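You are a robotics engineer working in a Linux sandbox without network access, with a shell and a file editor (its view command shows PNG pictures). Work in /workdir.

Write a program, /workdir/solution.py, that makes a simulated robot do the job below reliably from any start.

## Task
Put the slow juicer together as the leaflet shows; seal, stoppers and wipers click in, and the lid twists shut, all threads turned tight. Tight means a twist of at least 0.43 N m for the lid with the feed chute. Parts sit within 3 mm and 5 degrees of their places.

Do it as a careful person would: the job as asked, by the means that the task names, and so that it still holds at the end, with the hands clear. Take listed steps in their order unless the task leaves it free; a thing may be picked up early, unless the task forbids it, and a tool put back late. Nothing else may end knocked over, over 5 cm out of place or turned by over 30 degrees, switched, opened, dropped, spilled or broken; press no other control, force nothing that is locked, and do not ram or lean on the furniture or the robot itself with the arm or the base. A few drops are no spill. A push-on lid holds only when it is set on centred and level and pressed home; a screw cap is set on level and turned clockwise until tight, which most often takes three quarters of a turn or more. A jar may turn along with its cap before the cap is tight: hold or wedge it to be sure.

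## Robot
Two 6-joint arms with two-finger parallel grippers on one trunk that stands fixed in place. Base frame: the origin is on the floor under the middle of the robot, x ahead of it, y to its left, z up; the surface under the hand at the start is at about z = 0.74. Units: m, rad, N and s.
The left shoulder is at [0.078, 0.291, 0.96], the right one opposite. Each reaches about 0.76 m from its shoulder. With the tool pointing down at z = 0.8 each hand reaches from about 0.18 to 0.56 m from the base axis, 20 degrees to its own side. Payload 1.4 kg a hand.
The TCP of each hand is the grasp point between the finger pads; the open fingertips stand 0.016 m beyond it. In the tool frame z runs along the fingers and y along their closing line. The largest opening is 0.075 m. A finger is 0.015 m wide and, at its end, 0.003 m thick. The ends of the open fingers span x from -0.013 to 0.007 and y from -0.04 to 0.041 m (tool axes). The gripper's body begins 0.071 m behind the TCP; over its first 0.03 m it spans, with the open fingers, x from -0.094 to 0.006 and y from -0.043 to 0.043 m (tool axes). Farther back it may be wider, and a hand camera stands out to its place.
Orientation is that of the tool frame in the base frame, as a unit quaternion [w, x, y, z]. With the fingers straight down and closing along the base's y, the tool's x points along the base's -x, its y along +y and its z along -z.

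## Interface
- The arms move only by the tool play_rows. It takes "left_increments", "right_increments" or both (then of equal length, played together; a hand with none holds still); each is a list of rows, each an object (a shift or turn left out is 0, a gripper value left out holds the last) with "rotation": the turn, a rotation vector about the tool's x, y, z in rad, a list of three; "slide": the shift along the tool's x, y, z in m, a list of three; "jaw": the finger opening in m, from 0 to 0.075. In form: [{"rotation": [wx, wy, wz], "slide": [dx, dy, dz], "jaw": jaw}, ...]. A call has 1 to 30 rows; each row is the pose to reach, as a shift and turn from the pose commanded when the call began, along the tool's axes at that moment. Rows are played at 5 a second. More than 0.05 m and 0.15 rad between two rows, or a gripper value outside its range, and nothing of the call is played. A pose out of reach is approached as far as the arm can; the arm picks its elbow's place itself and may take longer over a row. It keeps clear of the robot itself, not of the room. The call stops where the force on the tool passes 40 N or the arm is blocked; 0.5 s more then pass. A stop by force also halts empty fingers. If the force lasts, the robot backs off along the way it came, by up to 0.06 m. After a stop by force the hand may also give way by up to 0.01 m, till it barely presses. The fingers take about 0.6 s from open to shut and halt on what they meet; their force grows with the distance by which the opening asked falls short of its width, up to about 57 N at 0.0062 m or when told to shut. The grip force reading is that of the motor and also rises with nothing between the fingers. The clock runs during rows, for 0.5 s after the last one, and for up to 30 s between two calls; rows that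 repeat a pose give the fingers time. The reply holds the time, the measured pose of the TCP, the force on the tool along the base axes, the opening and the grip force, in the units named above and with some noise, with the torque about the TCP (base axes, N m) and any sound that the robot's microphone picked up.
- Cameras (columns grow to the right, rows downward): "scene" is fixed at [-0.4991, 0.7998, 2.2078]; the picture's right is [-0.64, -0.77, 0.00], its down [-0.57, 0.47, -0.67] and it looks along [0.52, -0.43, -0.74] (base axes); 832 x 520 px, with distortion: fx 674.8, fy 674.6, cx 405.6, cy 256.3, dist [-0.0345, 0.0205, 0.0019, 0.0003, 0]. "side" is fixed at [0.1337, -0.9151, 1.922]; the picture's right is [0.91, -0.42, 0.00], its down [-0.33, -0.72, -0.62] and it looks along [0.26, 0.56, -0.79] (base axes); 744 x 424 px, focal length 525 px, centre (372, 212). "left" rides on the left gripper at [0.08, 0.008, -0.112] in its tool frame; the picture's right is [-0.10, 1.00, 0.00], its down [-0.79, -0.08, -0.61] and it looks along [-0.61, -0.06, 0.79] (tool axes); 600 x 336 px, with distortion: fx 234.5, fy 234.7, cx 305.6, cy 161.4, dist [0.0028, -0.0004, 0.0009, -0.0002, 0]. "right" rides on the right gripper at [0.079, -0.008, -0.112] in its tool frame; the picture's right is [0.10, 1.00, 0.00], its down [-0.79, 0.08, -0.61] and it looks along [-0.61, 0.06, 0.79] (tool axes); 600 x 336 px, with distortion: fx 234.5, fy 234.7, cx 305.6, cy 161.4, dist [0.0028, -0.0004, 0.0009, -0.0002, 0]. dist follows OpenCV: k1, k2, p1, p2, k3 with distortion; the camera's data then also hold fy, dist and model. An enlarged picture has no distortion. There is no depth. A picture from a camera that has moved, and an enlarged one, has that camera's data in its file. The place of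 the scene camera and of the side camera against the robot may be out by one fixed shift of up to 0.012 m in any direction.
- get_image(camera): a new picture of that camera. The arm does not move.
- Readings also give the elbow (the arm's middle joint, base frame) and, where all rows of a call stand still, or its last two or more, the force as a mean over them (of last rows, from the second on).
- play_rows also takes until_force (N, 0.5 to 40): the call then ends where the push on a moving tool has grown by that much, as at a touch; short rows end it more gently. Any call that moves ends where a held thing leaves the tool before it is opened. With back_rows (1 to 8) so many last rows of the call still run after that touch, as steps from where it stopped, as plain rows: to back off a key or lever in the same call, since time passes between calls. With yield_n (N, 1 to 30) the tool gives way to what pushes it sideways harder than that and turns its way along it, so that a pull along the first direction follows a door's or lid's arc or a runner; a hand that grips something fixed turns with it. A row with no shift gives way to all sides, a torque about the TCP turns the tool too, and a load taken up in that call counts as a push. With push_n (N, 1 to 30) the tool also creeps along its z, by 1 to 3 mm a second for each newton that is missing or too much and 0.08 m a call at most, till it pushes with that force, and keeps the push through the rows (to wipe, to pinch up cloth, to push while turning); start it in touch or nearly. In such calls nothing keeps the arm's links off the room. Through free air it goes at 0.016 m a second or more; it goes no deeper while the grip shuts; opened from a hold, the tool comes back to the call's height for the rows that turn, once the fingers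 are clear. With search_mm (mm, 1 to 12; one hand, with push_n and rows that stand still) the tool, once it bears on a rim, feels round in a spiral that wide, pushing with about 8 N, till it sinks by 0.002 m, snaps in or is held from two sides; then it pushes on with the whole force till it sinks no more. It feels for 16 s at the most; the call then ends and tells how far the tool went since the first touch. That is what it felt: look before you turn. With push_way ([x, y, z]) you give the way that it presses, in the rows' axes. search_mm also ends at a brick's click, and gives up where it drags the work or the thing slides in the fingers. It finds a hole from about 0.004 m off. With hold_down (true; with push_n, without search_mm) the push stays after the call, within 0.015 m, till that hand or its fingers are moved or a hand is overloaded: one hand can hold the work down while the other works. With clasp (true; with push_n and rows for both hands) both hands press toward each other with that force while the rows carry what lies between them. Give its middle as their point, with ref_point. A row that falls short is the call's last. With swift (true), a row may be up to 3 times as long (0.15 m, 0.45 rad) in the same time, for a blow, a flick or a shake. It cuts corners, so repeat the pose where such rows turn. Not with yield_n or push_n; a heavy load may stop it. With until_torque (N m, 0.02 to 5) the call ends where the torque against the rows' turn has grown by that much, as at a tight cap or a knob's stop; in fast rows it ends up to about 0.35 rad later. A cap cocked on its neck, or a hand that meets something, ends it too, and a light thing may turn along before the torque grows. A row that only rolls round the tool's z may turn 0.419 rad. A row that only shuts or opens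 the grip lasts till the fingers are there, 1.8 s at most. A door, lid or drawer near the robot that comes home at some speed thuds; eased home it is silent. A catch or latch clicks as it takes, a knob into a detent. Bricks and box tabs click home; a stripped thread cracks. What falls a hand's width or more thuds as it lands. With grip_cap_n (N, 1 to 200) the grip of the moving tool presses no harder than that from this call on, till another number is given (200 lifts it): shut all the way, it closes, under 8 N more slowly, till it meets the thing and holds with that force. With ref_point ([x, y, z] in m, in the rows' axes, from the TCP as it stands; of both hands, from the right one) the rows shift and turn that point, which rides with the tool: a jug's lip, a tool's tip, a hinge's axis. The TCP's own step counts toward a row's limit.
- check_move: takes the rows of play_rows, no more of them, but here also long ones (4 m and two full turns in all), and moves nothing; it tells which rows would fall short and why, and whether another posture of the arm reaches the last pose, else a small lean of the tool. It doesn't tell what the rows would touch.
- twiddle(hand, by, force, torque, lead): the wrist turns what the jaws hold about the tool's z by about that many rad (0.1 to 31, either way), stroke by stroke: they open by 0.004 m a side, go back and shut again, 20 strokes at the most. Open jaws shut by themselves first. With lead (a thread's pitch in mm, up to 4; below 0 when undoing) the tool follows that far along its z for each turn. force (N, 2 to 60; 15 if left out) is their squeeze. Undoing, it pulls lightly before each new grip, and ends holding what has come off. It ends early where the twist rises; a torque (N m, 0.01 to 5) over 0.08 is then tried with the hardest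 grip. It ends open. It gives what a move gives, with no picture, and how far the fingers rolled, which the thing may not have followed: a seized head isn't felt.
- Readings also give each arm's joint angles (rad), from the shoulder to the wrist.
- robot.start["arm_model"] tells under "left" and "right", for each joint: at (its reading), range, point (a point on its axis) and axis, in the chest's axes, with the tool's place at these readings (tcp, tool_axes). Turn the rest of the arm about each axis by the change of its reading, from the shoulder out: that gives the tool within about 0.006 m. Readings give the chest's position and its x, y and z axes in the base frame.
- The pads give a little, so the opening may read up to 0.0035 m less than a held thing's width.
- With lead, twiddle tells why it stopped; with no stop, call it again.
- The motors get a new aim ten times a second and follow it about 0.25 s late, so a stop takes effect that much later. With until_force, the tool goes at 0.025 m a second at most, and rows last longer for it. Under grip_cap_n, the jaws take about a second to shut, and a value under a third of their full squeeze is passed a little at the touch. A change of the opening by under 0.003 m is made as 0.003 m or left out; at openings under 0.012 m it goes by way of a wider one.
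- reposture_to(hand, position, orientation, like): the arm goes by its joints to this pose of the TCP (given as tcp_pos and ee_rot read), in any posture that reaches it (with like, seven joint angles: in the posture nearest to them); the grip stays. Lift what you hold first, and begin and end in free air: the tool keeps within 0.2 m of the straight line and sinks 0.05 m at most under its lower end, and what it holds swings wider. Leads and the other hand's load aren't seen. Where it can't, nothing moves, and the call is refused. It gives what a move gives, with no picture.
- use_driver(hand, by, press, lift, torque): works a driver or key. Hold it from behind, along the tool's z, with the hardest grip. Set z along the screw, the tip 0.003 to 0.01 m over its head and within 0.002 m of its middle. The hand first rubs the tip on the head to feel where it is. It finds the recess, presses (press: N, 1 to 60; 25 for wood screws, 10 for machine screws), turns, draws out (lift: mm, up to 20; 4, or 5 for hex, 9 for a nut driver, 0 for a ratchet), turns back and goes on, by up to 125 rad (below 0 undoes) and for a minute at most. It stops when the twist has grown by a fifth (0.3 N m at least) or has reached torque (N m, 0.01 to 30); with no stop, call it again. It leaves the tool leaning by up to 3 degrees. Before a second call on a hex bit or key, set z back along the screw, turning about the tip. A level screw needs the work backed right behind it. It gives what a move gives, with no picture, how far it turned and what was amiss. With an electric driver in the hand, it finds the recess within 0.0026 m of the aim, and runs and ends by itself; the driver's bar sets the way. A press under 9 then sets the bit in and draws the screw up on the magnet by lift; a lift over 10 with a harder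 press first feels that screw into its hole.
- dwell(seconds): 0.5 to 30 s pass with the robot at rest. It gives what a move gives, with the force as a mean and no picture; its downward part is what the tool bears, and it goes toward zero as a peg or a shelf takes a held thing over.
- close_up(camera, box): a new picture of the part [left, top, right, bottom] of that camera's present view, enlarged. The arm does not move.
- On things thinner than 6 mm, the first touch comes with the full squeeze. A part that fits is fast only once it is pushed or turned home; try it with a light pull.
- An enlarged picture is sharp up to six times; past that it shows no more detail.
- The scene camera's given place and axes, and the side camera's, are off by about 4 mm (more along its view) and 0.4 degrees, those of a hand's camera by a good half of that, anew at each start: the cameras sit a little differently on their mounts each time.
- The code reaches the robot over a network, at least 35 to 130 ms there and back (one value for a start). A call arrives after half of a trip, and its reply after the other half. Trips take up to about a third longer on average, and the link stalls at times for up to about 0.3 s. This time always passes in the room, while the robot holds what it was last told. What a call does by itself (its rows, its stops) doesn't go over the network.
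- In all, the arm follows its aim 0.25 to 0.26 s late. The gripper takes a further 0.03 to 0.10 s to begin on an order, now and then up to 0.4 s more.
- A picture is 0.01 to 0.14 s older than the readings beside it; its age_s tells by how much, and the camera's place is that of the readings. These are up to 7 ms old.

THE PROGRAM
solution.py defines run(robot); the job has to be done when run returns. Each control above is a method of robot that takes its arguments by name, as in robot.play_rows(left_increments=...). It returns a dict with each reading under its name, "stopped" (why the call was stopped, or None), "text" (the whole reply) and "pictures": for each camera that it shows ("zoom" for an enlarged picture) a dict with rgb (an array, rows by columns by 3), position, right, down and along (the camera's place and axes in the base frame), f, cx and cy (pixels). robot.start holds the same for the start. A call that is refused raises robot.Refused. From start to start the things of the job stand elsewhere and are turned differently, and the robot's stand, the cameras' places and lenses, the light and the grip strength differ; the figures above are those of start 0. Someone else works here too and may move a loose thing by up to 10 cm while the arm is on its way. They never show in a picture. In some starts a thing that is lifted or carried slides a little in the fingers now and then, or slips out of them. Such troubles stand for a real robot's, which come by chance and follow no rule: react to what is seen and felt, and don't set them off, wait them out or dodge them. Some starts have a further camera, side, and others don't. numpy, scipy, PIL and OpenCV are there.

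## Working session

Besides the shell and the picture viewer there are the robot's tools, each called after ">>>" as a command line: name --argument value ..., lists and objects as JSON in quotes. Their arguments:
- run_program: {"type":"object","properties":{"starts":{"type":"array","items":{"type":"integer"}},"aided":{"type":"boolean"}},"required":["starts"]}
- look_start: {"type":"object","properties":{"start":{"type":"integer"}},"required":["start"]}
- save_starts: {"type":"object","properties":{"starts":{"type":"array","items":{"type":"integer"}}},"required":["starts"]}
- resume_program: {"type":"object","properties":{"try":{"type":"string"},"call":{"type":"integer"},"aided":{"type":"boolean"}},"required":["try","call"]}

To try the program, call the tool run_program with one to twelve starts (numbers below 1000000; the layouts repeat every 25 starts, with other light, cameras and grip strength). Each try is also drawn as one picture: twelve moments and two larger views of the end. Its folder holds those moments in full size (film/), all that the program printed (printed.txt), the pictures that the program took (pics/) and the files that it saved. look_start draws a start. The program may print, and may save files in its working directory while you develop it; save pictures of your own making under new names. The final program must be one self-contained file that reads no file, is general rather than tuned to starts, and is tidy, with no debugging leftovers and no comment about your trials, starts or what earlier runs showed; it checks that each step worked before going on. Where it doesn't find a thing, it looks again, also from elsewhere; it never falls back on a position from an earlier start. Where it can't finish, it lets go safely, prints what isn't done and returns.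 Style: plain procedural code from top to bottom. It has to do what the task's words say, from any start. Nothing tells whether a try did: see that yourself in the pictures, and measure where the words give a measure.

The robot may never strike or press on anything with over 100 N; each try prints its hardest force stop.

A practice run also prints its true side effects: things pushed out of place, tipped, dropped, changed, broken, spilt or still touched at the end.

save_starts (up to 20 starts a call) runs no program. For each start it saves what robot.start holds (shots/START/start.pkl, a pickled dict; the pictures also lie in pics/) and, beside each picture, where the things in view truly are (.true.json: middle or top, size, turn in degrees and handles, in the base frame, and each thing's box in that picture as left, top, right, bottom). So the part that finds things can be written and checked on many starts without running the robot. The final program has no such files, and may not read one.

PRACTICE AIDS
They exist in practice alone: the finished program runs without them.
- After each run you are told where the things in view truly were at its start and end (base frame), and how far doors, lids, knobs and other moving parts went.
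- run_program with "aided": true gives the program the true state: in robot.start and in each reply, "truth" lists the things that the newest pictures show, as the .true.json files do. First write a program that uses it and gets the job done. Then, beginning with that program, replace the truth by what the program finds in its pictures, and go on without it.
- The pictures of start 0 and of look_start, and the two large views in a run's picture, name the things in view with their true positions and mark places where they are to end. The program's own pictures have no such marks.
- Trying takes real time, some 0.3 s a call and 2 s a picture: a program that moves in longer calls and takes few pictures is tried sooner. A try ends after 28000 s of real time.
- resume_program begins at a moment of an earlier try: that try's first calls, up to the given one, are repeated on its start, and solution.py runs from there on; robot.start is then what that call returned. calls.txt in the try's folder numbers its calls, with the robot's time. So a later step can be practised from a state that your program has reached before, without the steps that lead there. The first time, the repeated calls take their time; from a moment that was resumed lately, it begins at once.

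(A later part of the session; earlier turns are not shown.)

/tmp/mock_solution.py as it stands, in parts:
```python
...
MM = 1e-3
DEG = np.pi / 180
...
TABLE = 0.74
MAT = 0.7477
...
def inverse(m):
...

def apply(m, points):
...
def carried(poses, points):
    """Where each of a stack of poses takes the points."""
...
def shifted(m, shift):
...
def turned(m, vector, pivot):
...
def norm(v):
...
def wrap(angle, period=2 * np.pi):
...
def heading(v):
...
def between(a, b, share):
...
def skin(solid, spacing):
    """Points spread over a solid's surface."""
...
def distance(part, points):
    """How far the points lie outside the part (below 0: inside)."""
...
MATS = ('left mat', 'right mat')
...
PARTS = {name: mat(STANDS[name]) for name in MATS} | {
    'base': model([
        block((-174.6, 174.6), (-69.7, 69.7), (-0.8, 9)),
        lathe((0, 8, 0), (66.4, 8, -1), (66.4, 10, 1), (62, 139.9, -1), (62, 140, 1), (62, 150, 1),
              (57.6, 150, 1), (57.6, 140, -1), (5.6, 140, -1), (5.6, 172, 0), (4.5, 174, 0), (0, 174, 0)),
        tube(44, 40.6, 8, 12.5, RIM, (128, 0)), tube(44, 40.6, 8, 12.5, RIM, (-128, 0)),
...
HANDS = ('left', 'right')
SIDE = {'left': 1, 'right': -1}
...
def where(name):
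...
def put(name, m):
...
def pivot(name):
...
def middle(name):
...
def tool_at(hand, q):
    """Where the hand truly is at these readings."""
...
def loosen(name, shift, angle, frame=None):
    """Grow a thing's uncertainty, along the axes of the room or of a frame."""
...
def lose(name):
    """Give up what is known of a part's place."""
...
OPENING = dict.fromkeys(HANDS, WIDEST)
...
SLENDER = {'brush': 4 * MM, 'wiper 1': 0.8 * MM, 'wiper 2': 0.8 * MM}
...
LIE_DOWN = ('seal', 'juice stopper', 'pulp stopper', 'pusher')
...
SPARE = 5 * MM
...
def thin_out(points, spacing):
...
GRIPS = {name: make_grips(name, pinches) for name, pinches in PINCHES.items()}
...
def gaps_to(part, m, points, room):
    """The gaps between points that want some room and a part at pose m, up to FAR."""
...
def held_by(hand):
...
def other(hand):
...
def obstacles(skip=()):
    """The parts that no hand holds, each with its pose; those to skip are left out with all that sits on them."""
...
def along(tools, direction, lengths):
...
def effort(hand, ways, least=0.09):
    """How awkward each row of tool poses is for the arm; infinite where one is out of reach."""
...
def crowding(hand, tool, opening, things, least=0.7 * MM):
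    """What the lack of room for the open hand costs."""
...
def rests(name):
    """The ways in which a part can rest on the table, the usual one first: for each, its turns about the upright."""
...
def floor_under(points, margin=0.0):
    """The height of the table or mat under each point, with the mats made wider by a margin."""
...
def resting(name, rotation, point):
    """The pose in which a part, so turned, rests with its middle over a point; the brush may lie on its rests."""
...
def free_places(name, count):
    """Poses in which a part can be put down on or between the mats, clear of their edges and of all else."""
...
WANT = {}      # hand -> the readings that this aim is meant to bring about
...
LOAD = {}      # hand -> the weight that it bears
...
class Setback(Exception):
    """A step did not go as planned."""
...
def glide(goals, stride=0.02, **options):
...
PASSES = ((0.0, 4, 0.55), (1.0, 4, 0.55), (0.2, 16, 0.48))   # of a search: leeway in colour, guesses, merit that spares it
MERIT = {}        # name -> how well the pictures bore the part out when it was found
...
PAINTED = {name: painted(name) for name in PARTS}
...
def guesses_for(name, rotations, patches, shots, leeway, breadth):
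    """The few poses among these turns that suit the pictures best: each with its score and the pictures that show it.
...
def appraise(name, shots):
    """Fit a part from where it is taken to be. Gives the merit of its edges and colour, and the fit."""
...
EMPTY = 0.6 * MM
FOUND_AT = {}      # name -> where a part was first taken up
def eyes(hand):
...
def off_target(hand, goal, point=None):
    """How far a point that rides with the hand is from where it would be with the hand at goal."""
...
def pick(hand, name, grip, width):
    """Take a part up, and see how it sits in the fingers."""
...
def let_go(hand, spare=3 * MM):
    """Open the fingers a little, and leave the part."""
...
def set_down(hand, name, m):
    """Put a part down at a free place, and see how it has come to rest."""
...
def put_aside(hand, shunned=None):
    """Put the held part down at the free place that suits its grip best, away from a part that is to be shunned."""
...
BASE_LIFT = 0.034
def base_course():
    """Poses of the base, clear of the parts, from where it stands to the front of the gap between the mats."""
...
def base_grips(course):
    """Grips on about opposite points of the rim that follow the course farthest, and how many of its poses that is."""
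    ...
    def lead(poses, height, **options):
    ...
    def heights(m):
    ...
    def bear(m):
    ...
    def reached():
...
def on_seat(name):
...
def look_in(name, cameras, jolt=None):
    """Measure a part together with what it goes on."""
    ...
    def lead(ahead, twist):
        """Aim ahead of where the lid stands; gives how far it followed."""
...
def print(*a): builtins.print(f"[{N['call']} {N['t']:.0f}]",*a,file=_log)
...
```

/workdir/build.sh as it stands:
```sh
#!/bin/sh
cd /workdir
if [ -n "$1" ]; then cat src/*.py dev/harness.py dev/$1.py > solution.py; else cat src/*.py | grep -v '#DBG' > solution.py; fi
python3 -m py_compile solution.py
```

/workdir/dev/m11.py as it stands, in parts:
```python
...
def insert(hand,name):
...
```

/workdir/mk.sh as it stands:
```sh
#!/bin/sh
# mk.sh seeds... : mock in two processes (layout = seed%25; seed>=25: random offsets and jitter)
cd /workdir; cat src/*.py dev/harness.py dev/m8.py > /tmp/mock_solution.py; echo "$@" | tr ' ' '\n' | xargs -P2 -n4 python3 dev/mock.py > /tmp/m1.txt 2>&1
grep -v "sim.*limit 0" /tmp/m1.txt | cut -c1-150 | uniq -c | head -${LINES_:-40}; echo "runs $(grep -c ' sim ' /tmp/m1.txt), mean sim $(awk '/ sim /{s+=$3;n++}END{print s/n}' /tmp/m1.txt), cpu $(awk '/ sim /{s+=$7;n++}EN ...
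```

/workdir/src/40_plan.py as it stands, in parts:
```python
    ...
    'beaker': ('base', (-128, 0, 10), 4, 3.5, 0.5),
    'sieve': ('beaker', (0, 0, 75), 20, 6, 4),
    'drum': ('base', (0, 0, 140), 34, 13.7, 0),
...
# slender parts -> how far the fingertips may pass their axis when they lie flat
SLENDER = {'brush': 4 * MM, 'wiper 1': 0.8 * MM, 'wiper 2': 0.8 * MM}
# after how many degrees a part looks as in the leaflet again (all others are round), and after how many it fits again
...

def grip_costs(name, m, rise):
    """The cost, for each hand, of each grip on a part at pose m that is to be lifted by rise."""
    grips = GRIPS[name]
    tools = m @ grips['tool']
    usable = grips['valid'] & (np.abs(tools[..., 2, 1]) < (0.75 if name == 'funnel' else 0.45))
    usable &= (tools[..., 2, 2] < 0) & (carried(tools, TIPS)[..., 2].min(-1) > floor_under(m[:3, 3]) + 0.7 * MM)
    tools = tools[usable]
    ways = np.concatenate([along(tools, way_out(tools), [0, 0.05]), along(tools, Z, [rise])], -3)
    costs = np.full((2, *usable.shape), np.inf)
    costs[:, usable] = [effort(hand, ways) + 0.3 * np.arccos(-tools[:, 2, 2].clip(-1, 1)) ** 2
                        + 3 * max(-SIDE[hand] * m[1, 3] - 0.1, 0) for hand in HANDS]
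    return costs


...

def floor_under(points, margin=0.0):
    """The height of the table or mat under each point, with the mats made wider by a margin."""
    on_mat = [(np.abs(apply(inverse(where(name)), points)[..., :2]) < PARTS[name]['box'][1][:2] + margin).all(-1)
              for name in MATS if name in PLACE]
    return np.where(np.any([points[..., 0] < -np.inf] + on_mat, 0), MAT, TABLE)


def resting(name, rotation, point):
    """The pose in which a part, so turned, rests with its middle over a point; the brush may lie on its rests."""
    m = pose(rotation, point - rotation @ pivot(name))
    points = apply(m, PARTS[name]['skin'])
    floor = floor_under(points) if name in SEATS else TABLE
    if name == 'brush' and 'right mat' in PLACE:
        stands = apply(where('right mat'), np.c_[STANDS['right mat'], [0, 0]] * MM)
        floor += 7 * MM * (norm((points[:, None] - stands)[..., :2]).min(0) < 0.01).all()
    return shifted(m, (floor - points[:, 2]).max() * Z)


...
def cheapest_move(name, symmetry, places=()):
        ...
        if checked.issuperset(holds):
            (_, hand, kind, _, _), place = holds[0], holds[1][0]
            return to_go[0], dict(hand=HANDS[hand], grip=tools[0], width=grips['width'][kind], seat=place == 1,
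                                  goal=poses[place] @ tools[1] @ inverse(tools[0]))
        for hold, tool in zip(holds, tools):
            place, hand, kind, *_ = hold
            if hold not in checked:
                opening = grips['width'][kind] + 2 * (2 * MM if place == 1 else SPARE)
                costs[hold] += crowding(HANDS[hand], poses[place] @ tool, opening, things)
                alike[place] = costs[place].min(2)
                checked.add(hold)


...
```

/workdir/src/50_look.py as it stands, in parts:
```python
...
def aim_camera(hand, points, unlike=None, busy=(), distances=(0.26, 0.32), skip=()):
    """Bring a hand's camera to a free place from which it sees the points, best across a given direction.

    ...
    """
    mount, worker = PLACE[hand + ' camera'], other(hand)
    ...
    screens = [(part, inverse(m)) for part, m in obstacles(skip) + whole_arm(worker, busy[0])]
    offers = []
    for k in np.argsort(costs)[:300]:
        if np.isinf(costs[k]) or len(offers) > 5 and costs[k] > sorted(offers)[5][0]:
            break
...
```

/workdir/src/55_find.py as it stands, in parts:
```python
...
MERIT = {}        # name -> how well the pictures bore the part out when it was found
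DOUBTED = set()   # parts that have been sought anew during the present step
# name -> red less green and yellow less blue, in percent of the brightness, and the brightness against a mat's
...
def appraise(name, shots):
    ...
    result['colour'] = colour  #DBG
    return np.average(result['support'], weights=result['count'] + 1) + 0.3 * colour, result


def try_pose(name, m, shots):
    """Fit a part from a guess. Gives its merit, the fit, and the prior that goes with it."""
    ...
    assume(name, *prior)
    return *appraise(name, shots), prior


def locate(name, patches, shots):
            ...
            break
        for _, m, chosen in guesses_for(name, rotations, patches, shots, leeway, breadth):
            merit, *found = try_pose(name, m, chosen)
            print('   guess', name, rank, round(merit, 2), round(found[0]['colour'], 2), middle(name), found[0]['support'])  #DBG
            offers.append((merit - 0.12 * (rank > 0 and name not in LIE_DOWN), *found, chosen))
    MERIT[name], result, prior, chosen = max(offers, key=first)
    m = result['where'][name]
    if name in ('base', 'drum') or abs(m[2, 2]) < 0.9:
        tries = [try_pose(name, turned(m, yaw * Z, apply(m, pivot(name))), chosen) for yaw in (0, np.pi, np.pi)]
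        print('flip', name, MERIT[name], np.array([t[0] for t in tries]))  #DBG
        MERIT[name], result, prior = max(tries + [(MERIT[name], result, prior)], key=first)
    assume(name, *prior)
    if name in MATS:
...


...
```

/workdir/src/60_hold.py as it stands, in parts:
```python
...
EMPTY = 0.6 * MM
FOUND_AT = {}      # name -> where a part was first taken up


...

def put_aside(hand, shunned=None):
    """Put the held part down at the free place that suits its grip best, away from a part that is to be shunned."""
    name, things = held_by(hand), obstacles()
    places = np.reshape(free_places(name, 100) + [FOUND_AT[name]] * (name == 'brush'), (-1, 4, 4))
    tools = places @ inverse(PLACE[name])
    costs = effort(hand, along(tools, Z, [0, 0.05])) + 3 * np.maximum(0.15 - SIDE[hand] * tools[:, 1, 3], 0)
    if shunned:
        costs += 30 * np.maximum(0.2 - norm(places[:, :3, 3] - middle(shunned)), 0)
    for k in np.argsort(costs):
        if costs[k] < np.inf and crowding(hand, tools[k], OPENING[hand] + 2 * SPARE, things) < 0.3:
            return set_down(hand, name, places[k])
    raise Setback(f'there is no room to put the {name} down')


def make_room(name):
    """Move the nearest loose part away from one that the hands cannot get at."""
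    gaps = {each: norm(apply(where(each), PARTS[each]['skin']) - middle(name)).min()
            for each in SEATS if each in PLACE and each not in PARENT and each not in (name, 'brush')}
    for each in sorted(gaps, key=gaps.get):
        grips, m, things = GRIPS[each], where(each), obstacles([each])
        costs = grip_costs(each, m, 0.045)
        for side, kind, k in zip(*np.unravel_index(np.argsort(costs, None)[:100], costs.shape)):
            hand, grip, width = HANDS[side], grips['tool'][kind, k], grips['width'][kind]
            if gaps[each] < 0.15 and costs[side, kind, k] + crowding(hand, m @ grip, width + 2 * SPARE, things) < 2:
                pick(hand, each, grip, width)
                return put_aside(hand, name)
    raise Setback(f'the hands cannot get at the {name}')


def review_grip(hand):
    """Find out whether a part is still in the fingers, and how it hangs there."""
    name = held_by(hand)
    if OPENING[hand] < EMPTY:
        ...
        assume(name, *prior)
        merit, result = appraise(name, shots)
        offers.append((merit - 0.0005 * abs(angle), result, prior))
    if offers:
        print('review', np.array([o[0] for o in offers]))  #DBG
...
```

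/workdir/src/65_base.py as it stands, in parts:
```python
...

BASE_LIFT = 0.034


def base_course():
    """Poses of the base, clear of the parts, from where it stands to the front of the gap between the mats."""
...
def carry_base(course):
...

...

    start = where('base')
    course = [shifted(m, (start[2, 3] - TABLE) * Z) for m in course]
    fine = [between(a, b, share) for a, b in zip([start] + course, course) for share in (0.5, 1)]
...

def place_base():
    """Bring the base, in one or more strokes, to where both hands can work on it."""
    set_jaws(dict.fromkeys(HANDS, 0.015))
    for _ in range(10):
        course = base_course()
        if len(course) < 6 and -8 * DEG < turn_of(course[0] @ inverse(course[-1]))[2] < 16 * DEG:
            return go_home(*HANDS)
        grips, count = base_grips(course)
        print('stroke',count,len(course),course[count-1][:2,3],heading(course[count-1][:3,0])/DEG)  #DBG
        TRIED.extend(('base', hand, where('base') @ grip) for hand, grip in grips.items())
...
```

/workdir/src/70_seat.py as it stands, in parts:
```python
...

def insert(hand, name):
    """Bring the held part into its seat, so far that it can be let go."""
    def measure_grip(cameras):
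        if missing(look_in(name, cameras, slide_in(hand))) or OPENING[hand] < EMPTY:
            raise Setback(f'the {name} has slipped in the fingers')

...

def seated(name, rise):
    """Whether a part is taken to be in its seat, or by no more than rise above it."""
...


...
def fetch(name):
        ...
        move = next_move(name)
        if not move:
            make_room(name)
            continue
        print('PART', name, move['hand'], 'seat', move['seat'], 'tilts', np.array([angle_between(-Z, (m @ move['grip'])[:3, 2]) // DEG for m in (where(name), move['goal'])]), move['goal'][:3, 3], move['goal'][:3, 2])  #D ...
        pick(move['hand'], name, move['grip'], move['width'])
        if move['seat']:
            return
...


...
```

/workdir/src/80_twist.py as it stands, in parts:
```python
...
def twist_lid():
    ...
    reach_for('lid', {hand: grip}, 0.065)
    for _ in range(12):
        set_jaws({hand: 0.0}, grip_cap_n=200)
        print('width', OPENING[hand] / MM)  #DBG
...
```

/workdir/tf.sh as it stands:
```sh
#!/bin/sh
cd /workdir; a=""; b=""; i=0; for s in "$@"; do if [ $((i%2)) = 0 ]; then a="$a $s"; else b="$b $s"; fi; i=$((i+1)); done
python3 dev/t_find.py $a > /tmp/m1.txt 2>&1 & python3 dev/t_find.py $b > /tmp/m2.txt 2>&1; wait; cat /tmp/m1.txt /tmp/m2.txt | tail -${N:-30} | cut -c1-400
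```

```bash
cd /workdir && rm -rf /tmp/src_044 && cp -r src /tmp/src_044 && cat > /tmp/e45.py <<'EOF'
from dev.ed import *
# 1 frame yaw
sub('70', '''def seated(name, rise):''', '''def line_up_frame(hand, name):
    """Turn the frame back in line with the spouts, by the wiper that the hand holds in it."""
    for _ in range(3):
        loosen('frame', 0, (0, 0, 1.5))
        look_in(name, eyes(hand) + eyes(other(hand)))
        back, axis = -wrap(heading(on_seat('frame')[:3, 0]), np.pi) * Z, where('frame')[:3, 3]
        print('  frame askew', round(-back[2] / DEG, 1), 'wiper off', on_seat(name)[:3, 3] / MM)  #DBG
        if norm(back) < 1.5 * DEG:
            return
        put('frame', turned(where('frame'), back, axis))
        glide({hand: turned(tool_at(hand, WANT[hand]), back, axis)}, 0.002, tremble=0.7)


def seated(name, rise):''')
sub('70', '''        insert(hand, name)
        let_go(hand)
''', '''        insert(hand, name)
        if SEATS[name][0] == 'frame':
            line_up_frame(hand, name)
        let_go(hand)
''')
# 2 sieve
sub('40', "'sieve': ('beaker', (0, 0, 75), 20, 6, 4),", "'sieve': ('beaker', (0, 0, 75), 20, 8, 6),")
# 3 making room
cut('60', 'def put_aside(', 'def review_grip', '''def put_aside(hand, shunned=None):
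    """Put the held part down at the free place that suits its grip best, away from points that are to be shunned."""
    name, things = held_by(hand), obstacles()
    places = np.reshape(free_places(name, 100) + [FOUND_AT[name]] * (name == 'brush'), (-1, 4, 4))
    tools = places @ inverse(PLACE[name])
    costs = effort(hand, along(tools, Z, [0, 0.05])) + 3 * np.maximum(0.15 - SIDE[hand] * tools[:, 1, 3], 0)
    if shunned is not None:
        costs += 30 * np.maximum(0.15 - norm(places[:, None, :3, 3] - shunned).min(1), 0)
    for k in np.argsort(costs):
        if costs[k] < np.inf and crowding(hand, tools[k], OPENING[hand] + 2 * SPARE, things) < 0.3:
            return set_down(hand, name, places[k])
    raise Setback(f'there is no room to put the {name} down')


def make_room(points, room, spared):
    """Of the loose parts within some room of the points, move the nearest one away. Tells whether one was moved."""
    gaps = {name: distance(PARTS[name], apply(inverse(where(name)), points)).min()
            for name in SEATS if name in PLACE and name not in PARENT and name not in (*spared, 'brush')}
    for name in sorted((name for name in gaps if gaps[name] < room), key=gaps.get):
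        grips, m, things = GRIPS[name], where(name), obstacles([name])
        costs = grip_costs(name, m, 0.045)
        for side, kind, k in zip(*np.unravel_index(np.argsort(costs, None)[:100], costs.shape)):
            hand, grip, width = HANDS[side], grips['tool'][kind, k], grips['width'][kind]
            if costs[side, kind, k] + crowding(hand, m @ grip, width + 2 * SPARE, things) < 2:
                print('MAKE ROOM', name, gaps[name] / MM, hand)  #DBG
                pick(hand, name, grip, width)
                put_aside(hand, points)
                return True
    return False


''')
sub('70', '''        if not move:
            make_room(name)
            continue
''', '''        if not move:
            if make_room(middle(name)[None], 0.15, [name]):
                continue
            lose(name)
            raise Setback(f'the hands cannot get at the {name}')
''')
sub('65', '''BASE_LIFT = 0.034
''', '''BASE_LIFT = 0.034
PLATE = np.vstack([thin_out(skin(PARTS['base']['solids'][0], 0.012) * [1, 1, 0], 0.012) + height * Z
                   for height in (0.01, BASE_LIFT + 0.005)])
''')
sub('65', '''        grips, count = base_grips(course)
''', '''        if make_room(thin_out(carried(course, PLATE).reshape(-1, 3), 6 * MM), 0.012, [*FOUND_AT, 'wiper 1', 'wiper 2']):
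            continue
        grips, count = base_grips(course)
''')
sub('65', "    for _ in range(10):\n        course = base_course()", "    for _ in range(12):\n        course = base_course()")
# 4 lowering the base
cut('65', "    start = where('base')\n    course = [shifted", 'def place_base', '''    def put_down(end):
        LOAD.update({hand: 0.0 for hand in HANDS if OPENING[hand] < EMPTY})
        lead([shifted(end, height * Z) for height in np.linspace(min(heights(end).min(), BASE_LIFT), -0.008, 16)], 0, tremble=0.7)
        for share in (0.5, 0):
            for hand in HANDS:
                LOAD[hand] *= share
            lead([end], 0)
        put('base', reached())
        loosen('base', (3, 3, 2), (1, 1, 2))

    start = where('base')
    course = [shifted(m, (start[2, 3] - TABLE) * Z) for m in course]
    fine = [between(a, b, share) for a, b in zip([start] + course, course) for share in (0.5, 1)]
    LOAD.update(dict.fromkeys(HANDS, 12.5))
    try:
        lead([shifted(start, height * Z) for height in np.linspace(0, BASE_LIFT, 8)], 0, tremble=0.7)
        bear(start)
        for k in range(0, len(fine), 12):
            if min(OPENING.values()) < EMPTY:
                raise Setback('the base has slipped from a hand')
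            lead(fine[k:k + 12], BASE_LIFT, tremble=0.7)
            print('carry',heights(fine[k:k + 12][-1])/MM,[off_target(h,shifted(fine[k:k + 12][-1],BASE_LIFT*Z)@grips[h])/MM for h in HANDS],OPENING)  #DBG
    except Setback:
        put_down(min([start] + fine, key=lambda m: norm((m - reached())[:2] @ np.diag([0.1, 0.1, 0, 1])).sum()))
        raise
    put_down(reached())


''')
# 5 lying slender parts
sub('40', "SLENDER = {'brush': 4 * MM, 'wiper 1': 0.8 * MM, 'wiper 2': 0.8 * MM}", "SLENDER = {'brush': 4 * MM, 'wiper 1': 1.3 * MM, 'wiper 2': 1.3 * MM}")
sub('40', '''def grip_costs(name, m, rise):''', '''def least_gap(name):
    """The room that the fingers need at a part; at a slender one they may graze what it lies on."""
    return -0.5 * MM if name in SLENDER else 0.7 * MM


def grip_costs(name, m, rise):''')
sub('40', "floor_under(m[:3, 3]) + 0.7 * MM)", "floor_under(m[:3, 3]) + least_gap(name))")
sub('40', "poses[place] @ tool, opening, things)", "poses[place] @ tool, opening, things, least_gap(name))")
# 6 searching again
cut('40', 'def floor_under', 'def resting(', '''def floor_under(points, margin=0.0):
    """The height of the table, a mat or the base's plate under each point, with these made wider by a margin."""
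    floor = np.full(points.shape[:-1], TABLE)
    for name in (*MATS, 'base'):
        if name in PLACE:
            over = (np.abs(apply(inverse(where(name)), points)[..., :2]) < PARTS[name]['box'][1][:2] + margin).all(-1)
            floor = np.where(over, MAT if name in MATS else where(name)[2, 3] + 9 * MM, floor)
    return floor


''')
sub('60', "FOUND_AT = {}      # name -> where a part was first taken up\n", "")
sub('55', "DOUBTED = set()", "FOUND_AT = {}     # name -> where a part was first taken up\nDOUBTED = set()")
sub('55', '''    offers = []
    for (leeway, breadth, enough), (rank, rotations) in itertools.product(PASSES, enumerate(rests(name))):
        if offers and max(map(first, offers)) > (0.9 if name in LIE_DOWN and not leeway else enough):''', '''    offers, may_lie = [], name in LIE_DOWN or name in FOUND_AT
    for (leeway, breadth, enough), (rank, rotations) in itertools.product(PASSES, enumerate(rests(name))):
        if offers and max(map(first, offers)) > (0.9 if may_lie and not leeway else enough):''')
sub('55', "0.12 * (rank > 0 and name not in LIE_DOWN)", "0.12 * (rank > 0 and not may_lie)")
sub('55', "weights=result['count'] + 1) + 0.3 * colour, result", "weights=result['count'] + 1) + 0.3 * colour - 2 * max(0.09 - colour, 0), result")
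EOF
python3 /tmp/e45.py && ./build.sh m7 && sed -n 1,200p dev/off.py && timeout 500 python3 /tmp/t4.py
```

```text
"""exec this: loads src + a checkpoint offline. load(ckfile)"""
import glob,pickle,os,sys,time; sys.path.insert(0,"/workdir")
os.environ['OMP_NUM_THREADS']=os.environ['OPENBLAS_NUM_THREADS']='1'
for f in sorted(glob.glob('/workdir/src/*.py')): exec(open(f).read())
np.set_printoptions(precision=2, suppress=True, linewidth=200)
def load(f):
    d=pickle.load(open(f,'rb'))
    for k in ['PLACE','PARENT','OFFSETS','ANGLES','OPENING','AIM','WANT','TRIM','LOAD','ADRIFT','PLAIN','MOUNT']:
        if k in d: globals()[k].clear(); globals()[k].update(d[k])
    for h in HANDS: LOAD.setdefault(h,0.)
    for (a,b),v in d['DOUBT'].items():
        if a in SLOT and b in SLOT: DOUBT[np.ix_(SLOT[a],SLOT[b])]=v
    return d
from mont import mont
_s=open('/workdir/dev/env.py').read(); exec(_s[_s.index('NAMES='):])
def view(f):
    """restore the state of a saved look; gives its shots"""
    d=pickle.load(open(f,'rb'))
    for k,v in d['state'].items(): globals()[k].clear(); globals()[k].update(v)
    out=[]
    for s in d['shots']:
        sh=make_shot(dict(rgb=cv2.imdecode(s['jpg'],1)[...,::-1].copy(),f=s['f'],cx=s['centre'][0],cy=s['centre'][1]),s['camera']); sh['names']=s['names']; out.append(sh)
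    return out,d['support']
0 17 start gap 33 min 22 beaker at 9 end 24 [ 0.34 -0.06] -90
1 17 start gap 57 min 20 beaker at 15 end 20 [ 0.32 -0.02] -90
2 25 start gap 101 min 3 beaker at 13 end 7 [ 0.32 -0.07] -90
3 19 start gap 98 min 30 beaker at 16 end 32 [0.32 0.02] -90
4 14 start gap 89 min 14 beaker at 9 end 20 [ 0.32 -0.1 ] -90
5 22 start gap 80 min 28 pulp stopper at 19 end 29 [0.42 0.03] -90
6 24 start gap 102 min 25 juice stopper at 21 end 25 [ 0.37 -0.05] -90
7 22 start gap 71 min 19 beaker at 20 end 19 [0.3  0.01] -100
8 14 start gap 51 min 25 beaker at 8 end 35 [0.32 0.02] -90
9 25 start gap 63 min 15 strainer at 22 end 20 [ 0.33 -0.07] -90
10 19 start gap 83 min 26 strainer at 17 end 26 [0.32 0.03] -90
11 22 start gap 51 min 25 strainer at 20 end 25 [ 0.39 -0.09] -90
12 16 start gap 81 min 34 beaker at 7 end 48 [0.32 0.03] -90
13 15 start gap 84 min 19 strainer at 12 end 24 [0.31 0.01] -70
14 25 start gap 67 min 16 strainer at 22 end 18 [ 0.44 -0.02] -90
15 14 start gap 21 min 21 juice stopper at 0 end 29 [0.32 0.01] -90
16 21 start gap 45 min 26 pulp stopper at 16 end 30 [ 0.38 -0.05] -90
17 21 start gap 67 min 22 pulp stopper at 18 end 27 [ 0.32 -0.08] -90
18 28 start gap 64 min 10 beaker at 7 end 23 [0.37 0.04] -80
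19 22 start gap 15 min 15 lid at 0 end 44 [0.4  0.07] -90
```

```bash
cd /workdir && UNTIL=base timeout 570 ./mk.sh 2 18 27 43 52 68 4 9; grep -h "MAKE ROOM" /tmp/m1.txt | head; cat dev/m8.py | head -40
```

```text
      1 2 the fingers did not get hold of the base
      1 27 the fingers did not get hold of the base
      1 43 the fingers did not get hold of the base
      1 52 the fingers did not get hold of the base
      1 68 the fingers did not get hold of the base
runs 8, mean sim 135.25, cpu 13.875
def survey():
    if not MERIT: truth_init(); scramble(); MERIT.update(dict.fromkeys(PARTS,0.7))
def scramble():
    rng=np.random.default_rng(SEED)
    if SEED>=25:
        for h in HANDS:
            OFFSETS[h][:]=rng.normal(size=11).clip(-2.1,2.1)*np.r_[[0.5*DEG]*3,[3*DEG]*3,[3.5*MM]*3,0.7*DEG,0.7*DEG]; track(h,ANGLES[h])
        def free(n): p=apply(where(n),PARTS[n]['skin']); return all(gaps_to(a,m,p,0*p[:,0]).min()>0.008 for a,m in obstacles([n,*MATS]))
        for n in ['base']+list(rng.choice([x for x in SEATS if x!='brush'],2)):
            m=where(n)
            for _ in range(30):
                put(n,shifted(turned(m,rng.normal()*(0.2 if n=='base' else 0.3)*Z,middle(n)),rng.uniform(-1,1,3)*[1,1,0]*(0.02 if n=='base' else 0.06)))
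                if free(n) and (middle(n)[0]<0.61 if n=='base' else middle(n)[0]>min(0.26,m[0,3])): break
                put(n,m)
            if n!='base': put(n,resting(n,where(n)[:3,:3],middle(n)))
    print('offsets',[OFFSETS[h][:6]/DEG for h in HANDS],where('base')[:2,3],heading(where('base')[:3,0])/DEG)
    for h in HANDS: travel(h,resting_pose(h,0.35),False)
    go_home(*HANDS)
def check_table(*a): pass
def allow_jolt(*a): pass
def snaps(): return 2
_place_base=place_base
def place_base():
    WIDTH.update(left=0.004,right=0.004); _place_base(); WIDTH.clear()
@guard
def run(robot):
    begin(robot)
    for names in STEPS:
        if not carry_out(names): give_up([names]); builtins.print('GAVE UP',names); return
        if names[0]==os.environ.get('UNTIL'): return
def stroke(*a): return True
def review_grip(*a): pass
_si=Setback.__init__
def _init(s,*a): _si(s,*a); N['sb']=N.get('sb',0)+1; dump('fail',f"fail{N['sb']}.pkl"); builtins.print(SEED,*a)
Setback.__init__=_init
ATTEMPTS=3
```

```bash
cd /workdir && grep -n "WIDTH" dev/*.py | grep -v m8 | cut -c1-200; cat >> dev/m8.py <<'EOF'
_bg=base_grips
def base_grips(c):
    WIDTH.update(left=0.004,right=0.004); return _bg(c)
_mr=make_room
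def make_room(*a):
    r=_mr(*a)
    if r: builtins.print(SEED,'made room')
    return r
EOF
UNTIL=base timeout 570 ./mk.sh 2 18 27 43 52 68 77 93
```

```text
dev/mock.py:20:                r.update({h+'_tcp_pos':m[:3,3].tolist(),h+'_ee_rot':np.roll(G['Rotation'].from_matrix(m[:3,:3]).as_quat(),1).tolist(),h+'_opening':max(s.jaw[h],G.get('WIDTH',{}).get(h,0
dev/mock.py:59:    G['WIDTH']={}; _pick=G['pick']; _lg=G['let_go']; _pk=G['lower']
dev/mock.py:60:    def pick(hand,name,grip,width): G['WIDTH'][hand]=width; return _pick(hand,name,grip,width)
dev/mock.py:62:        n=G['held_by'](hand); _lg(hand,*a); G['WIDTH'][hand]=0
      1 2 made room
      1 27 made room
      1 43 made room
      1 52 made room
      1 68 made room
      1 77 made room
runs 8, mean sim 127.375, cpu 13
```

```bash
cd /workdir && timeout 570 ./mk.sh 2 18 35 37 38 40 44 52
```

```text
      1 2 made room
      1 52 made room
runs 8, mean sim 964.75, cpu 35
```

```bash
cd /workdir && ls tours | tr '\n' ' '; timeout 570 ./tf.sh 56 58 66 67 81 101 102 109
```

```text
101_shots.pkl 101_state.pkl 102_shots.pkl 102_state.pkl 104_shots.pkl 104_state.pkl 109_shots.pkl 109_state.pkl 25_found.pkl 25_ref.pkl 25_shots.pkl 25_state.pkl 26_found.pkl 26_ref.pkl 26_shots.pkl 26_state.pkl 27_found.pkl 27_ref.pkl 27_shots.pkl 27_state.pkl 28_found.pkl 28_ref.pkl 28_shots.pkl 28_state.pkl 29_found.pkl 29_ref.pkl 29_shots.pkl 29_state.pkl 30_found.pkl 30_ref.pkl 30_shots.pkl 30_state.pkl 31_found.pkl 31_ref.pkl 31_shots.pkl 31_state.pkl 32_found.pkl 32_ref.pkl 32_shots.pkl 32_state.pkl 33_found.pkl 33_ref.pkl 33_shots.pkl 33_state.pkl 39_shots.pkl 39_state.pkl 41_found.pkl 41_ref.pkl 41_shots.pkl 41_state.pkl 42_found.pkl 42_ref.pkl 42_shots.pkl 42_state.pkl 43_found.pkl 43_ref.pkl 43_shots.pkl 43_state.pkl 56_shots.pkl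 56_state.pkl 58_shots.pkl 58_state.pkl 66_shots.pkl 66_state.pkl 67_shots.pkl 67_state.pkl 81_shots.pkl 81_state.pkl 82_shots.pkl 82_state.pkl 83_shots.pkl 83_state.pkl 56 58s [-4.  3. -0.] brush off [ 0.5 -0.5 -3.6]
    brush plan 2.69 [np.float64(20.0), np.float64(69.0)]    brush plan 2.56 [np.float64(20.0), np.float64(69.0)]
66 74s [-3. -0. -0.] brush off [-0.1 -1.1 -3.8]
    brush plan 2.61 [np.float64(20.0), np.float64(69.0)]    brush plan 2.51 [np.float64(20.0), np.float64(69.0)]
81 57s [-4.  2. -0.] brush off [ 0.4 -0.7 -3.5]
    brush plan 2.72 [np.float64(20.0), np.float64(69.0)]    brush plan 2.59 [np.float64(20.0), np.float64(69.0)]
102 46s [-1.  2. -0.] brush off [-0.  -0.9 -3.1]
    brush plan 2.75 [np.float64(20.0), np.float64(69.0)]    brush plan 2.65 [np.float64(20.0), np.float64(69.0)]
58 98s [-1.  0. -0.] brush off [ 0.6 -0.7 -3.7]
    brush plan 2.92 [np.float64(16.0), np.float64(75.0)]    brush plan 2.63 [np.float64(20.0), np.float64(69.0)]
67 101s [-6.  1. -0.] drum:s0.49 e2 t0/0 y0 | wiper 2:s0.8 e571 t90/0 y85 | brush off [ 0.2 -0.6 -3.7]
    brush plan 3.22 [np.float64(15.0), np.float64(75.0)]    brush plan 3.03 [np.float64(19.0), np.float64(75.0)]
101 65s [-2.  1. -0.] wiper 2:s0.86 e2 t0/0 y25 | brush off [ 0.6 -0.4 -3.2]
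    brush plan 2.57 [np.float64(25.0), np.float64(64.0)]    brush plan 2.57 [np.float64(25.0), np.float64(64.0)]
109 54s [-2.  1. -0.] brush off [ 0.8 -1.3 -3.2]
    brush plan 3.48 [np.float64(9.0), np.float64(79.0)]    brush plan 3.35 [np.float64(12.0), np.float64(79.0)]
```

```bash
cd /workdir && cat dev/t_find.py
```

```text
exec(open('/workdir/dev/tour.py').read())
import builtins
V=os.environ.get('V'); CAMS=tuple(os.environ.get('CAMS','scene,side').split(','))
LOG=[]
def print(*a):
    LOG.append(a)
    if V and any(v in str(a) for v in V.split(',')): builtins.print(*a)
N={}
def find_all(shots):
    MERIT.clear()
    globals().update(travel=lambda *a,**k:1,go_home=lambda *a:1,close_shots=lambda n:[],wide_shots=lambda c:[x for x in shots if x['camera']==c],tour=lambda h:[x for x in shots if x['camera'].startswith(h)])
    try: survey()
    except Setback as e: builtins.print(e)
for s in map(int,sys.argv[1:]):
    shots=load_tour(s,CAMS); t0=time.time(); LOG.clear(); find_all(shots); TM=true_middles(s); sup={a[1]:a[2] for a in LOG if a[0]=='located'}
    T=truth_poses(truth(s%25)); names=[n for n in TM if n in PLACE and 'wiper' not in n]
    tm=lambda n:apply(T[n],pivot(n)) if TM[n]['tilt']<30 and 'wiper' not in n else np.array(TM[n]['centre'])
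    A=np.array([middle(n) for n in names]); B=np.array([tm(n) for n in names]); w=np.ones(len(A))
    for _ in range(5):
        ca,cb=np.average(A,0,w),np.average(B,0,w); R=Rotation.align_vectors(B-cb,A-ca,w)[0].as_matrix(); e=norm((A-ca)@R.T+cb-B); w=1/(1+(e/0.004)**2)
    out=[]
    for n in PARTS:
        if n not in PLACE: out.append(f'{n}:MISSING({sup.get(n)})'); continue
        if n not in TM:
            if sup[n]<0.5: out.append(f'{n}:s{sup[n]}')
            continue
        p=(middle(n)-ca)@R.T+cb; e=min(norm(p-tm(k)) for k in TM if k[:5]==n[:5] and (k==n or 'wiper' in n))/MM
        tilt=np.degrees(np.arccos((R@where(n)[:3,2])[2])); et=abs(tilt-(90 if n=='brush' else TM[n]['tilt']))
        ey=abs(wrap(heading(where(n)[:3,2*(n=='brush')])-heading(T[n][:3,2*(n=='brush')]),LOOKS.get(n,360)*DEG))/DEG if n in LOOKS or n=='base' else 0
        if e>4+4*(n=="brush") or et>4 or ey>6+6*("wiper" in n) or sup[n]<0.5: out.append(f'{n}:s{sup[n]} e{e:.0f} t{tilt:.0f}/{TM[n]["tilt"]} y{ey:.0f}')
    b=(middle('brush')-ca)@R.T+cb-tm('brush'); out.append(f'brush off {(b/MM).round(1)}')
    builtins.print(s,f'{time.time()-t0:.0f}s',((cb-ca)/MM).round(),' | '.join(out),flush=True)
    put('base',base_course()[-1])
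    for sym in (LOOKS,FITS): c,mv=cheapest_move('brush',sym); builtins.print('    brush plan',round(c,2),mv and [angle_between(-Z,(m@mv['grip'])[:3,2])//DEG for m in (where('brush'),mv['goal'])],end='')
    builtins.print(); 0 and pickle.dump(dict(PLACE=PLACE,DOUBT=DOUBT,OFFSETS=OFFSETS,merit={a[1]:a[2:] for a in LOG if a[0]=='located'},flips=[a for a in LOG if a[0]=='flip']),open(f'/workdir/tours/{s}_found.pkl','wb'))
```

```bash
cd /workdir && (V=wiper timeout 400 python3 dev/t_find.py 67 > /tmp/a1.txt 2>&1 & V=wiper timeout 400 python3 dev/t_find.py 101 > /tmp/a2.txt 2>&1; wait); cut -c1-220 /tmp/a1.txt | tail -40; cut -c1-220 /tmp/a2.txt | tail -30; sed -n 1,40p dev/tour.py | cut -c1-260
```

```text
survey  ['left mat', 'right mat', 'sieve', 'cup', 'strainer', 'funnel', 'auger', 'seal', 'juice stopper', 'pulp stopper', 'wiper 1', 'wiper 2', 'brush', 'frame', 'pusher', 'beaker', 'drum', 'lid']
   guess wiper 1 0 0.88 0.24 [0.31 0.2  0.77] [0.84 0.91 0.83 0.91 0.59]
   guess wiper 1 0 0.87 0.24 [0.31 0.26 0.77] [0.91 0.84 0.9  0.4  0.8 ]
located wiper 1 0.88 0.24 [311.6  203.34 774.81] tilt 0 yaw 85
   guess wiper 2 0 0.35 0.12 [0.31 0.26 0.77] [0.12 0.36 0.38 0.37 0.24]
   guess wiper 2 1 0.13 0.0 [0.33 0.01 0.74] [0.25 0.43 0.42 0.13 0.25 0.19 0.34 0.38]
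   guess wiper 2 1 0.26 0.0 [0.33 0.01 0.74] [0.54 0.54 0.44 0.45 0.37 0.42 0.4  0.42]
   guess wiper 2 1 0.17 0.0 [0.33 0.01 0.75] [0.44 0.45 0.34 0.36 0.29 0.45 0.23 0.23]
   guess wiper 2 1 0.13 0.0 [0.33 0.01 0.75] [0.35 0.34 0.34 0.35 0.29 0.17 0.25 0.3 ]
   guess wiper 2 0 -0.04 0.0 [0.28 0.   0.77] [0.17 0.09 0.04 0.09 0.15 0.23]
   guess wiper 2 0 -0.05 0.0 [0.25 0.18 0.77] [0.2  0.1  0.08 0.12]
   guess wiper 2 0 0.01 0.0 [ 0.29 -0.1   0.77] [0.23 0.09 0.22 0.13 0.23 0.18 0.21]
   guess wiper 2 0 -0.05 0.0 [ 0.27 -0.    0.77] [0.12 0.11 0.11 0.09 0.24 0.05]
   guess wiper 2 1 0.13 0.0 [0.33 0.01 0.75] [0.35 0.33 0.34 0.34 0.26 0.3  0.17 0.3 ]
   guess wiper 2 1 0.14 0.0 [0.33 0.01 0.75] [0.37 0.38 0.32 0.36 0.32 0.27 0.27 0.16]
   guess wiper 2 1 0.29 0.0 [ 0.24 -0.21  0.74] [0.38 0.43 0.47 0.37 0.57 0.57]
   guess wiper 2 1 0.29 0.0 [ 0.24 -0.2   0.74] [0.57 0.43 0.57 0.38 0.37 0.47]
   guess wiper 2 0 0.01 0.0 [0.28 0.   0.77] [0.4  0.11 0.12 0.12 0.19 0.16]
   guess wiper 2 0 0.92 0.24 [0.31 0.26 0.77] [0.9  0.84 0.65 0.91 0.8 ]
   guess wiper 2 0 -0.01 0.0 [ 0.28 -0.03  0.77] [0.14 0.07 0.26 0.17 0.17 0.13]
   guess wiper 2 0 0.07 0.0 [0.63 0.27 0.77] [0.33 0.23 0.28 0.09 0.36 0.12 0.32 0.16]
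   guess wiper 2 0 -0.02 0.0 [0.25 0.18 0.77] [0.28 0.   0.11 0.08]
   guess wiper 2 0 0.01 0.0 [ 0.29 -0.1   0.77] [0.22 0.25 0.12 0.18 0.1  0.25 0.19]
   guess wiper 2 0 0.17 0.03 [ 0.48 -0.48  0.77] [0.   0.23 0.25 0.58 0.  ]
   guess wiper 2 0 0.51 0.03 [ 0.47 -0.47  0.77] [0.62 0.43 0.87 0.8  0.78 0.11]
   guess wiper 2 0 0.09 0.0 [0.53 0.06 0.78] [0.54 0.   0.   0.15 0.05 0.15 0.31 0.29]
   guess wiper 2 0 0.05 0.0 [0.25 0.45 0.77] [0.28 0.16]
   guess wiper 2 0 -0.02 0.0 [ 0.27 -0.14  0.77] [0.2  0.33 0.1  0.13 0.08 0.1 ]
   guess wiper 2 0 -0.06 0.0 [ 0.27 -0.    0.77] [0.12 0.1  0.04 0.25 0.11 0.09]
   guess wiper 2 0 -0.06 0.0 [ 0.26 -0.2   0.77] [0.13 0.18 0.05 0.08 0.07 0.19]
   guess wiper 2 0 0.47 0.03 [ 0.52 -0.41  0.77] [0.81 0.81 0.04 0.68 0.05 0.  ]
   guess wiper 2 0 0.39 0.0 [0.52 0.05 0.78] [0.   0.6  0.   0.41 0.73 0.   0.37 0.65]
   guess wiper 2 0 -0.01 0.01 [0.63 0.65 0.77] [0.27 0.11 0.12 0.22 0.03]
located wiper 2 0.92 0.24 [311.55 258.62 775.07] tilt 0 yaw 85
67 118s [-6.  3. -0.] drum:s0.49 e2 t0/0 y0 | brush off [ 0.1 -0.6 -3.2]
    brush plan 3.13 [np.float64(15.0), np.float64(75.0)]    brush plan 2.99 [np.float64(19.0), np.float64(75.0)]
survey  ['left mat', 'right mat', 'sieve', 'cup', 'strainer', 'funnel', 'auger', 'seal', 'juice stopper', 'pulp stopper', 'wiper 1', 'wiper 2', 'brush', 'frame', 'pusher', 'beaker', 'drum', 'lid']
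   guess wiper 1 0 0.94 0.23 [0.26 0.31 0.77] [0.89 0.89 0.86 0.85]
   guess wiper 1 0 0.84 0.17 [0.26 0.25 0.77] [0.76 0.81 0.83 0.   0.75]
   guess wiper 1 0 0.89 0.15 [0.26 0.25 0.77] [0.86 0.   0.82 0.87 0.82]
located wiper 1 0.94 0.23 [259.22 309.13 774.44] tilt 0 yaw 86
   guess wiper 2 0 0.86 0.2 [0.26 0.25 0.77] [0.8  0.8  0.88 0.   0.75]
   guess wiper 2 0 0.19 0.06 [ 0.36 -0.24  0.77] [0.11 0.38 0.25 0.36 0.24 0.12]
located wiper 2 0.86 0.2 [259.06 253.55 773.72] tilt 0 yaw 115
101 58s [-2.  2. -0.] wiper 2:s0.86 e2 t0/0 y25 | brush off [ 0.6 -0.4 -3.2]
    brush plan 2.56 [np.float64(25.0), np.float64(64.0)]    brush plan 2.56 [np.float64(25.0), np.float64(64.0)]
"""exec this: offline access to saved tours"""
exec(open('/workdir/dev/off.py').read())
from tools_truth import truth
STARTS=[25,26,27,28,29,30,31,32,33,41,42,43]
def load_tour(s,cams=('scene','side'),tags=('parked',None)):
    DOUBT[:]=0; load(f'/workdir/tours/{s}_state.pkl'); S=dict(TRUNK=TRUNK,PALM=PALM,LENS=LENS,LINK=LINK,KNUCKLE=KNUCKLE,F1=FINGERS[1],F2=FINGERS[-1]); out=[]
    for d in pickle.load(open(f'/workdir/tours/{s}_shots.pkl','rb')):
        if d['tag'] in tags and (d['tag'] is None or d['camera'] in cams):
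            sh=make_shot(dict(rgb=cv2.imdecode(d['jpg'],1)[...,::-1].copy(),f=d['f'],cx=d['centre'][0],cy=d['centre'][1]),'scene')
            sh.update(camera=d['camera'],robot=[(S[k],m,g) for k,m,g in d['robot']]); out.append(sh)
    for c in('scene','side'):
        if c not in cams: PLAIN.pop(c)
    return out
def true_middles(s):
    out={}; w=[]
    for t in truth(s%25):
        n=NAMES.get(t['name'])
        if n: out[n]=t
        else: w.append(t)
    for k,t in enumerate(sorted(w,key=lambda t:t['centre'][1])): out[f'wiper {k+1}']=t
    return out
def upright(sh):
    im=sh['rgb'][...,::-1]; return (im[::-1,::-1] if sh_flip(sh) else im).copy()
```

```bash
cd /workdir && cat > /tmp/e46.py <<'EOF'
from dev.ed import *
sub('55', """'pulp stopper',
                   'wiper 1', 'wiper 2', 'brush', 'frame',""", """'pulp stopper',
                   'brush', 'wiper 1', 'wiper 2', 'frame',""")
sub('55', '''def try_pose(name, m, shots):''', '''def coincides(name, m):
    """Whether a part at pose m would be where another one is."""
    points = apply(m, PAINTED[name])
    return name in SEATS and any((gaps_to(part, at, points, 0 * points[:, 0]) < 3 * MM).mean() > 0.6
                                 for part, at in obstacles([name, 'base', *MATS]))


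def try_pose(name, m, shots):''')
sub('55', '''    return *appraise(name, shots), prior
''', '''    merit, result = appraise(name, shots)
    return merit - 0.4 * coincides(name, result['where'][name]), result, prior
''')
sub('55', '''        for _, m, chosen in guesses_for(name, rotations, patches, shots, leeway, breadth):
''', '''        guesses = guesses_for(name, rotations, patches, shots, leeway, breadth)
        for _, m, chosen in guesses[:1] + guesses:
''')
sub('55', '''    if name in ('base', 'drum') or abs(m[2, 2]) < 0.9:
        tries = [try_pose(name, turned(m, yaw * Z, apply(m, pivot(name))), chosen) for yaw in (0, np.pi, np.pi)]
        print('flip', name, MERIT[name], np.array([t[0] for t in tries]))  #DBG
        MERIT[name], result, prior = max(tries + [(MERIT[name], result, prior)], key=first)
''', '''    yaws = (0, 180, 180) if name in ('base', 'drum') or abs(m[2, 2]) < 0.9 else (-20, 0, 20) * ('wiper' in name)
    tries = [try_pose(name, turned(m, yaw * DEG * Z, apply(m, pivot(name))), chosen) for yaw in yaws]
    print('flip', name, MERIT[name], np.array([t[0] for t in tries]))  #DBG
    MERIT[name], result, prior = max(tries + [(MERIT[name], result, prior)], key=first)
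''')
EOF
python3 /tmp/e46.py && timeout 575 ./tf.sh 56 58 66 67 81 101 102 109 | grep -v "brush plan"
```

```text
56 69s [-3.  3. -0.] brush off [ 0.5 -0.3 -3.6]
66 86s [-2. -1. -0.] brush off [-0.  -1.1 -3.8]
81 64s [-4.  3. -0.] brush off [ 0.3 -0.6 -3.7]
102 52s [-1.  2. -0.] brush off [ 0.  -0.9 -3.3]
58 108s [-1.  1. -0.] wiper 2:s0.82 e2 t1/0 y21 | brush off [ 0.6 -0.8 -3.9]
67 108s [-6.  1. -0.] drum:s0.49 e2 t0/0 y0 | brush off [ 0.1 -0.6 -3.3]
101 63s [-2.  1. -0.] brush off [ 0.6 -0.4 -3.3]
109 58s [-2.  3. -0.] brush off [ 0.8 -1.3 -3. ]
```

```bash
cd /workdir && timeout 575 ./tf.sh 25 26 27 28 29 30 31 32 33 39 41 42 | grep -v "brush plan"
```

```text
25 58s [ 1. -1. -0.] brush off [ 0.3  0.2 -4.1]
27 53s [-1.  1. -0.] brush off [ 0.2 -1.1 -3.5]
29 55s [-2.  1. -0.] brush off [ 0.4 -0.7 -3.9]
31 61s [-4.  3. -0.] brush off [ 0.3 -0.8 -3.6]
33 53s [-0. -1. -0.] brush off [ 0.9 -0.4 -3.8]
41 54s [-3.  0. -0.] brush off [ 0.  -0.9 -3.7]
26 77s [-2.  2. -0.] brush off [ 0.8 -0.4 -4.2]
28 63s [-3.  1. -0.] brush off [ 0.5 -0.6 -3.2]
30 52s [-4. -1. -0.] brush off [-0.3 -1.2 -3.7]
32 93s [-1. -0. -0.] funnel:s0.48 e2 t1/0 y0 | brush off [-0.2 -1.3 -5.1]
39 66s [-2.  3. -0.] juice stopper:s0.94 e2 t4/0 y0 | brush off [ 0.2 -1.5 -4.3]
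42 126s [-4.  3. -0.] drum:s0.48 e2 t0/0 y0 | brush off [ 0.1 -0.9 -2.9]
```

```bash
cd /workdir && ./build.sh m11
```

```text
(no output)
```

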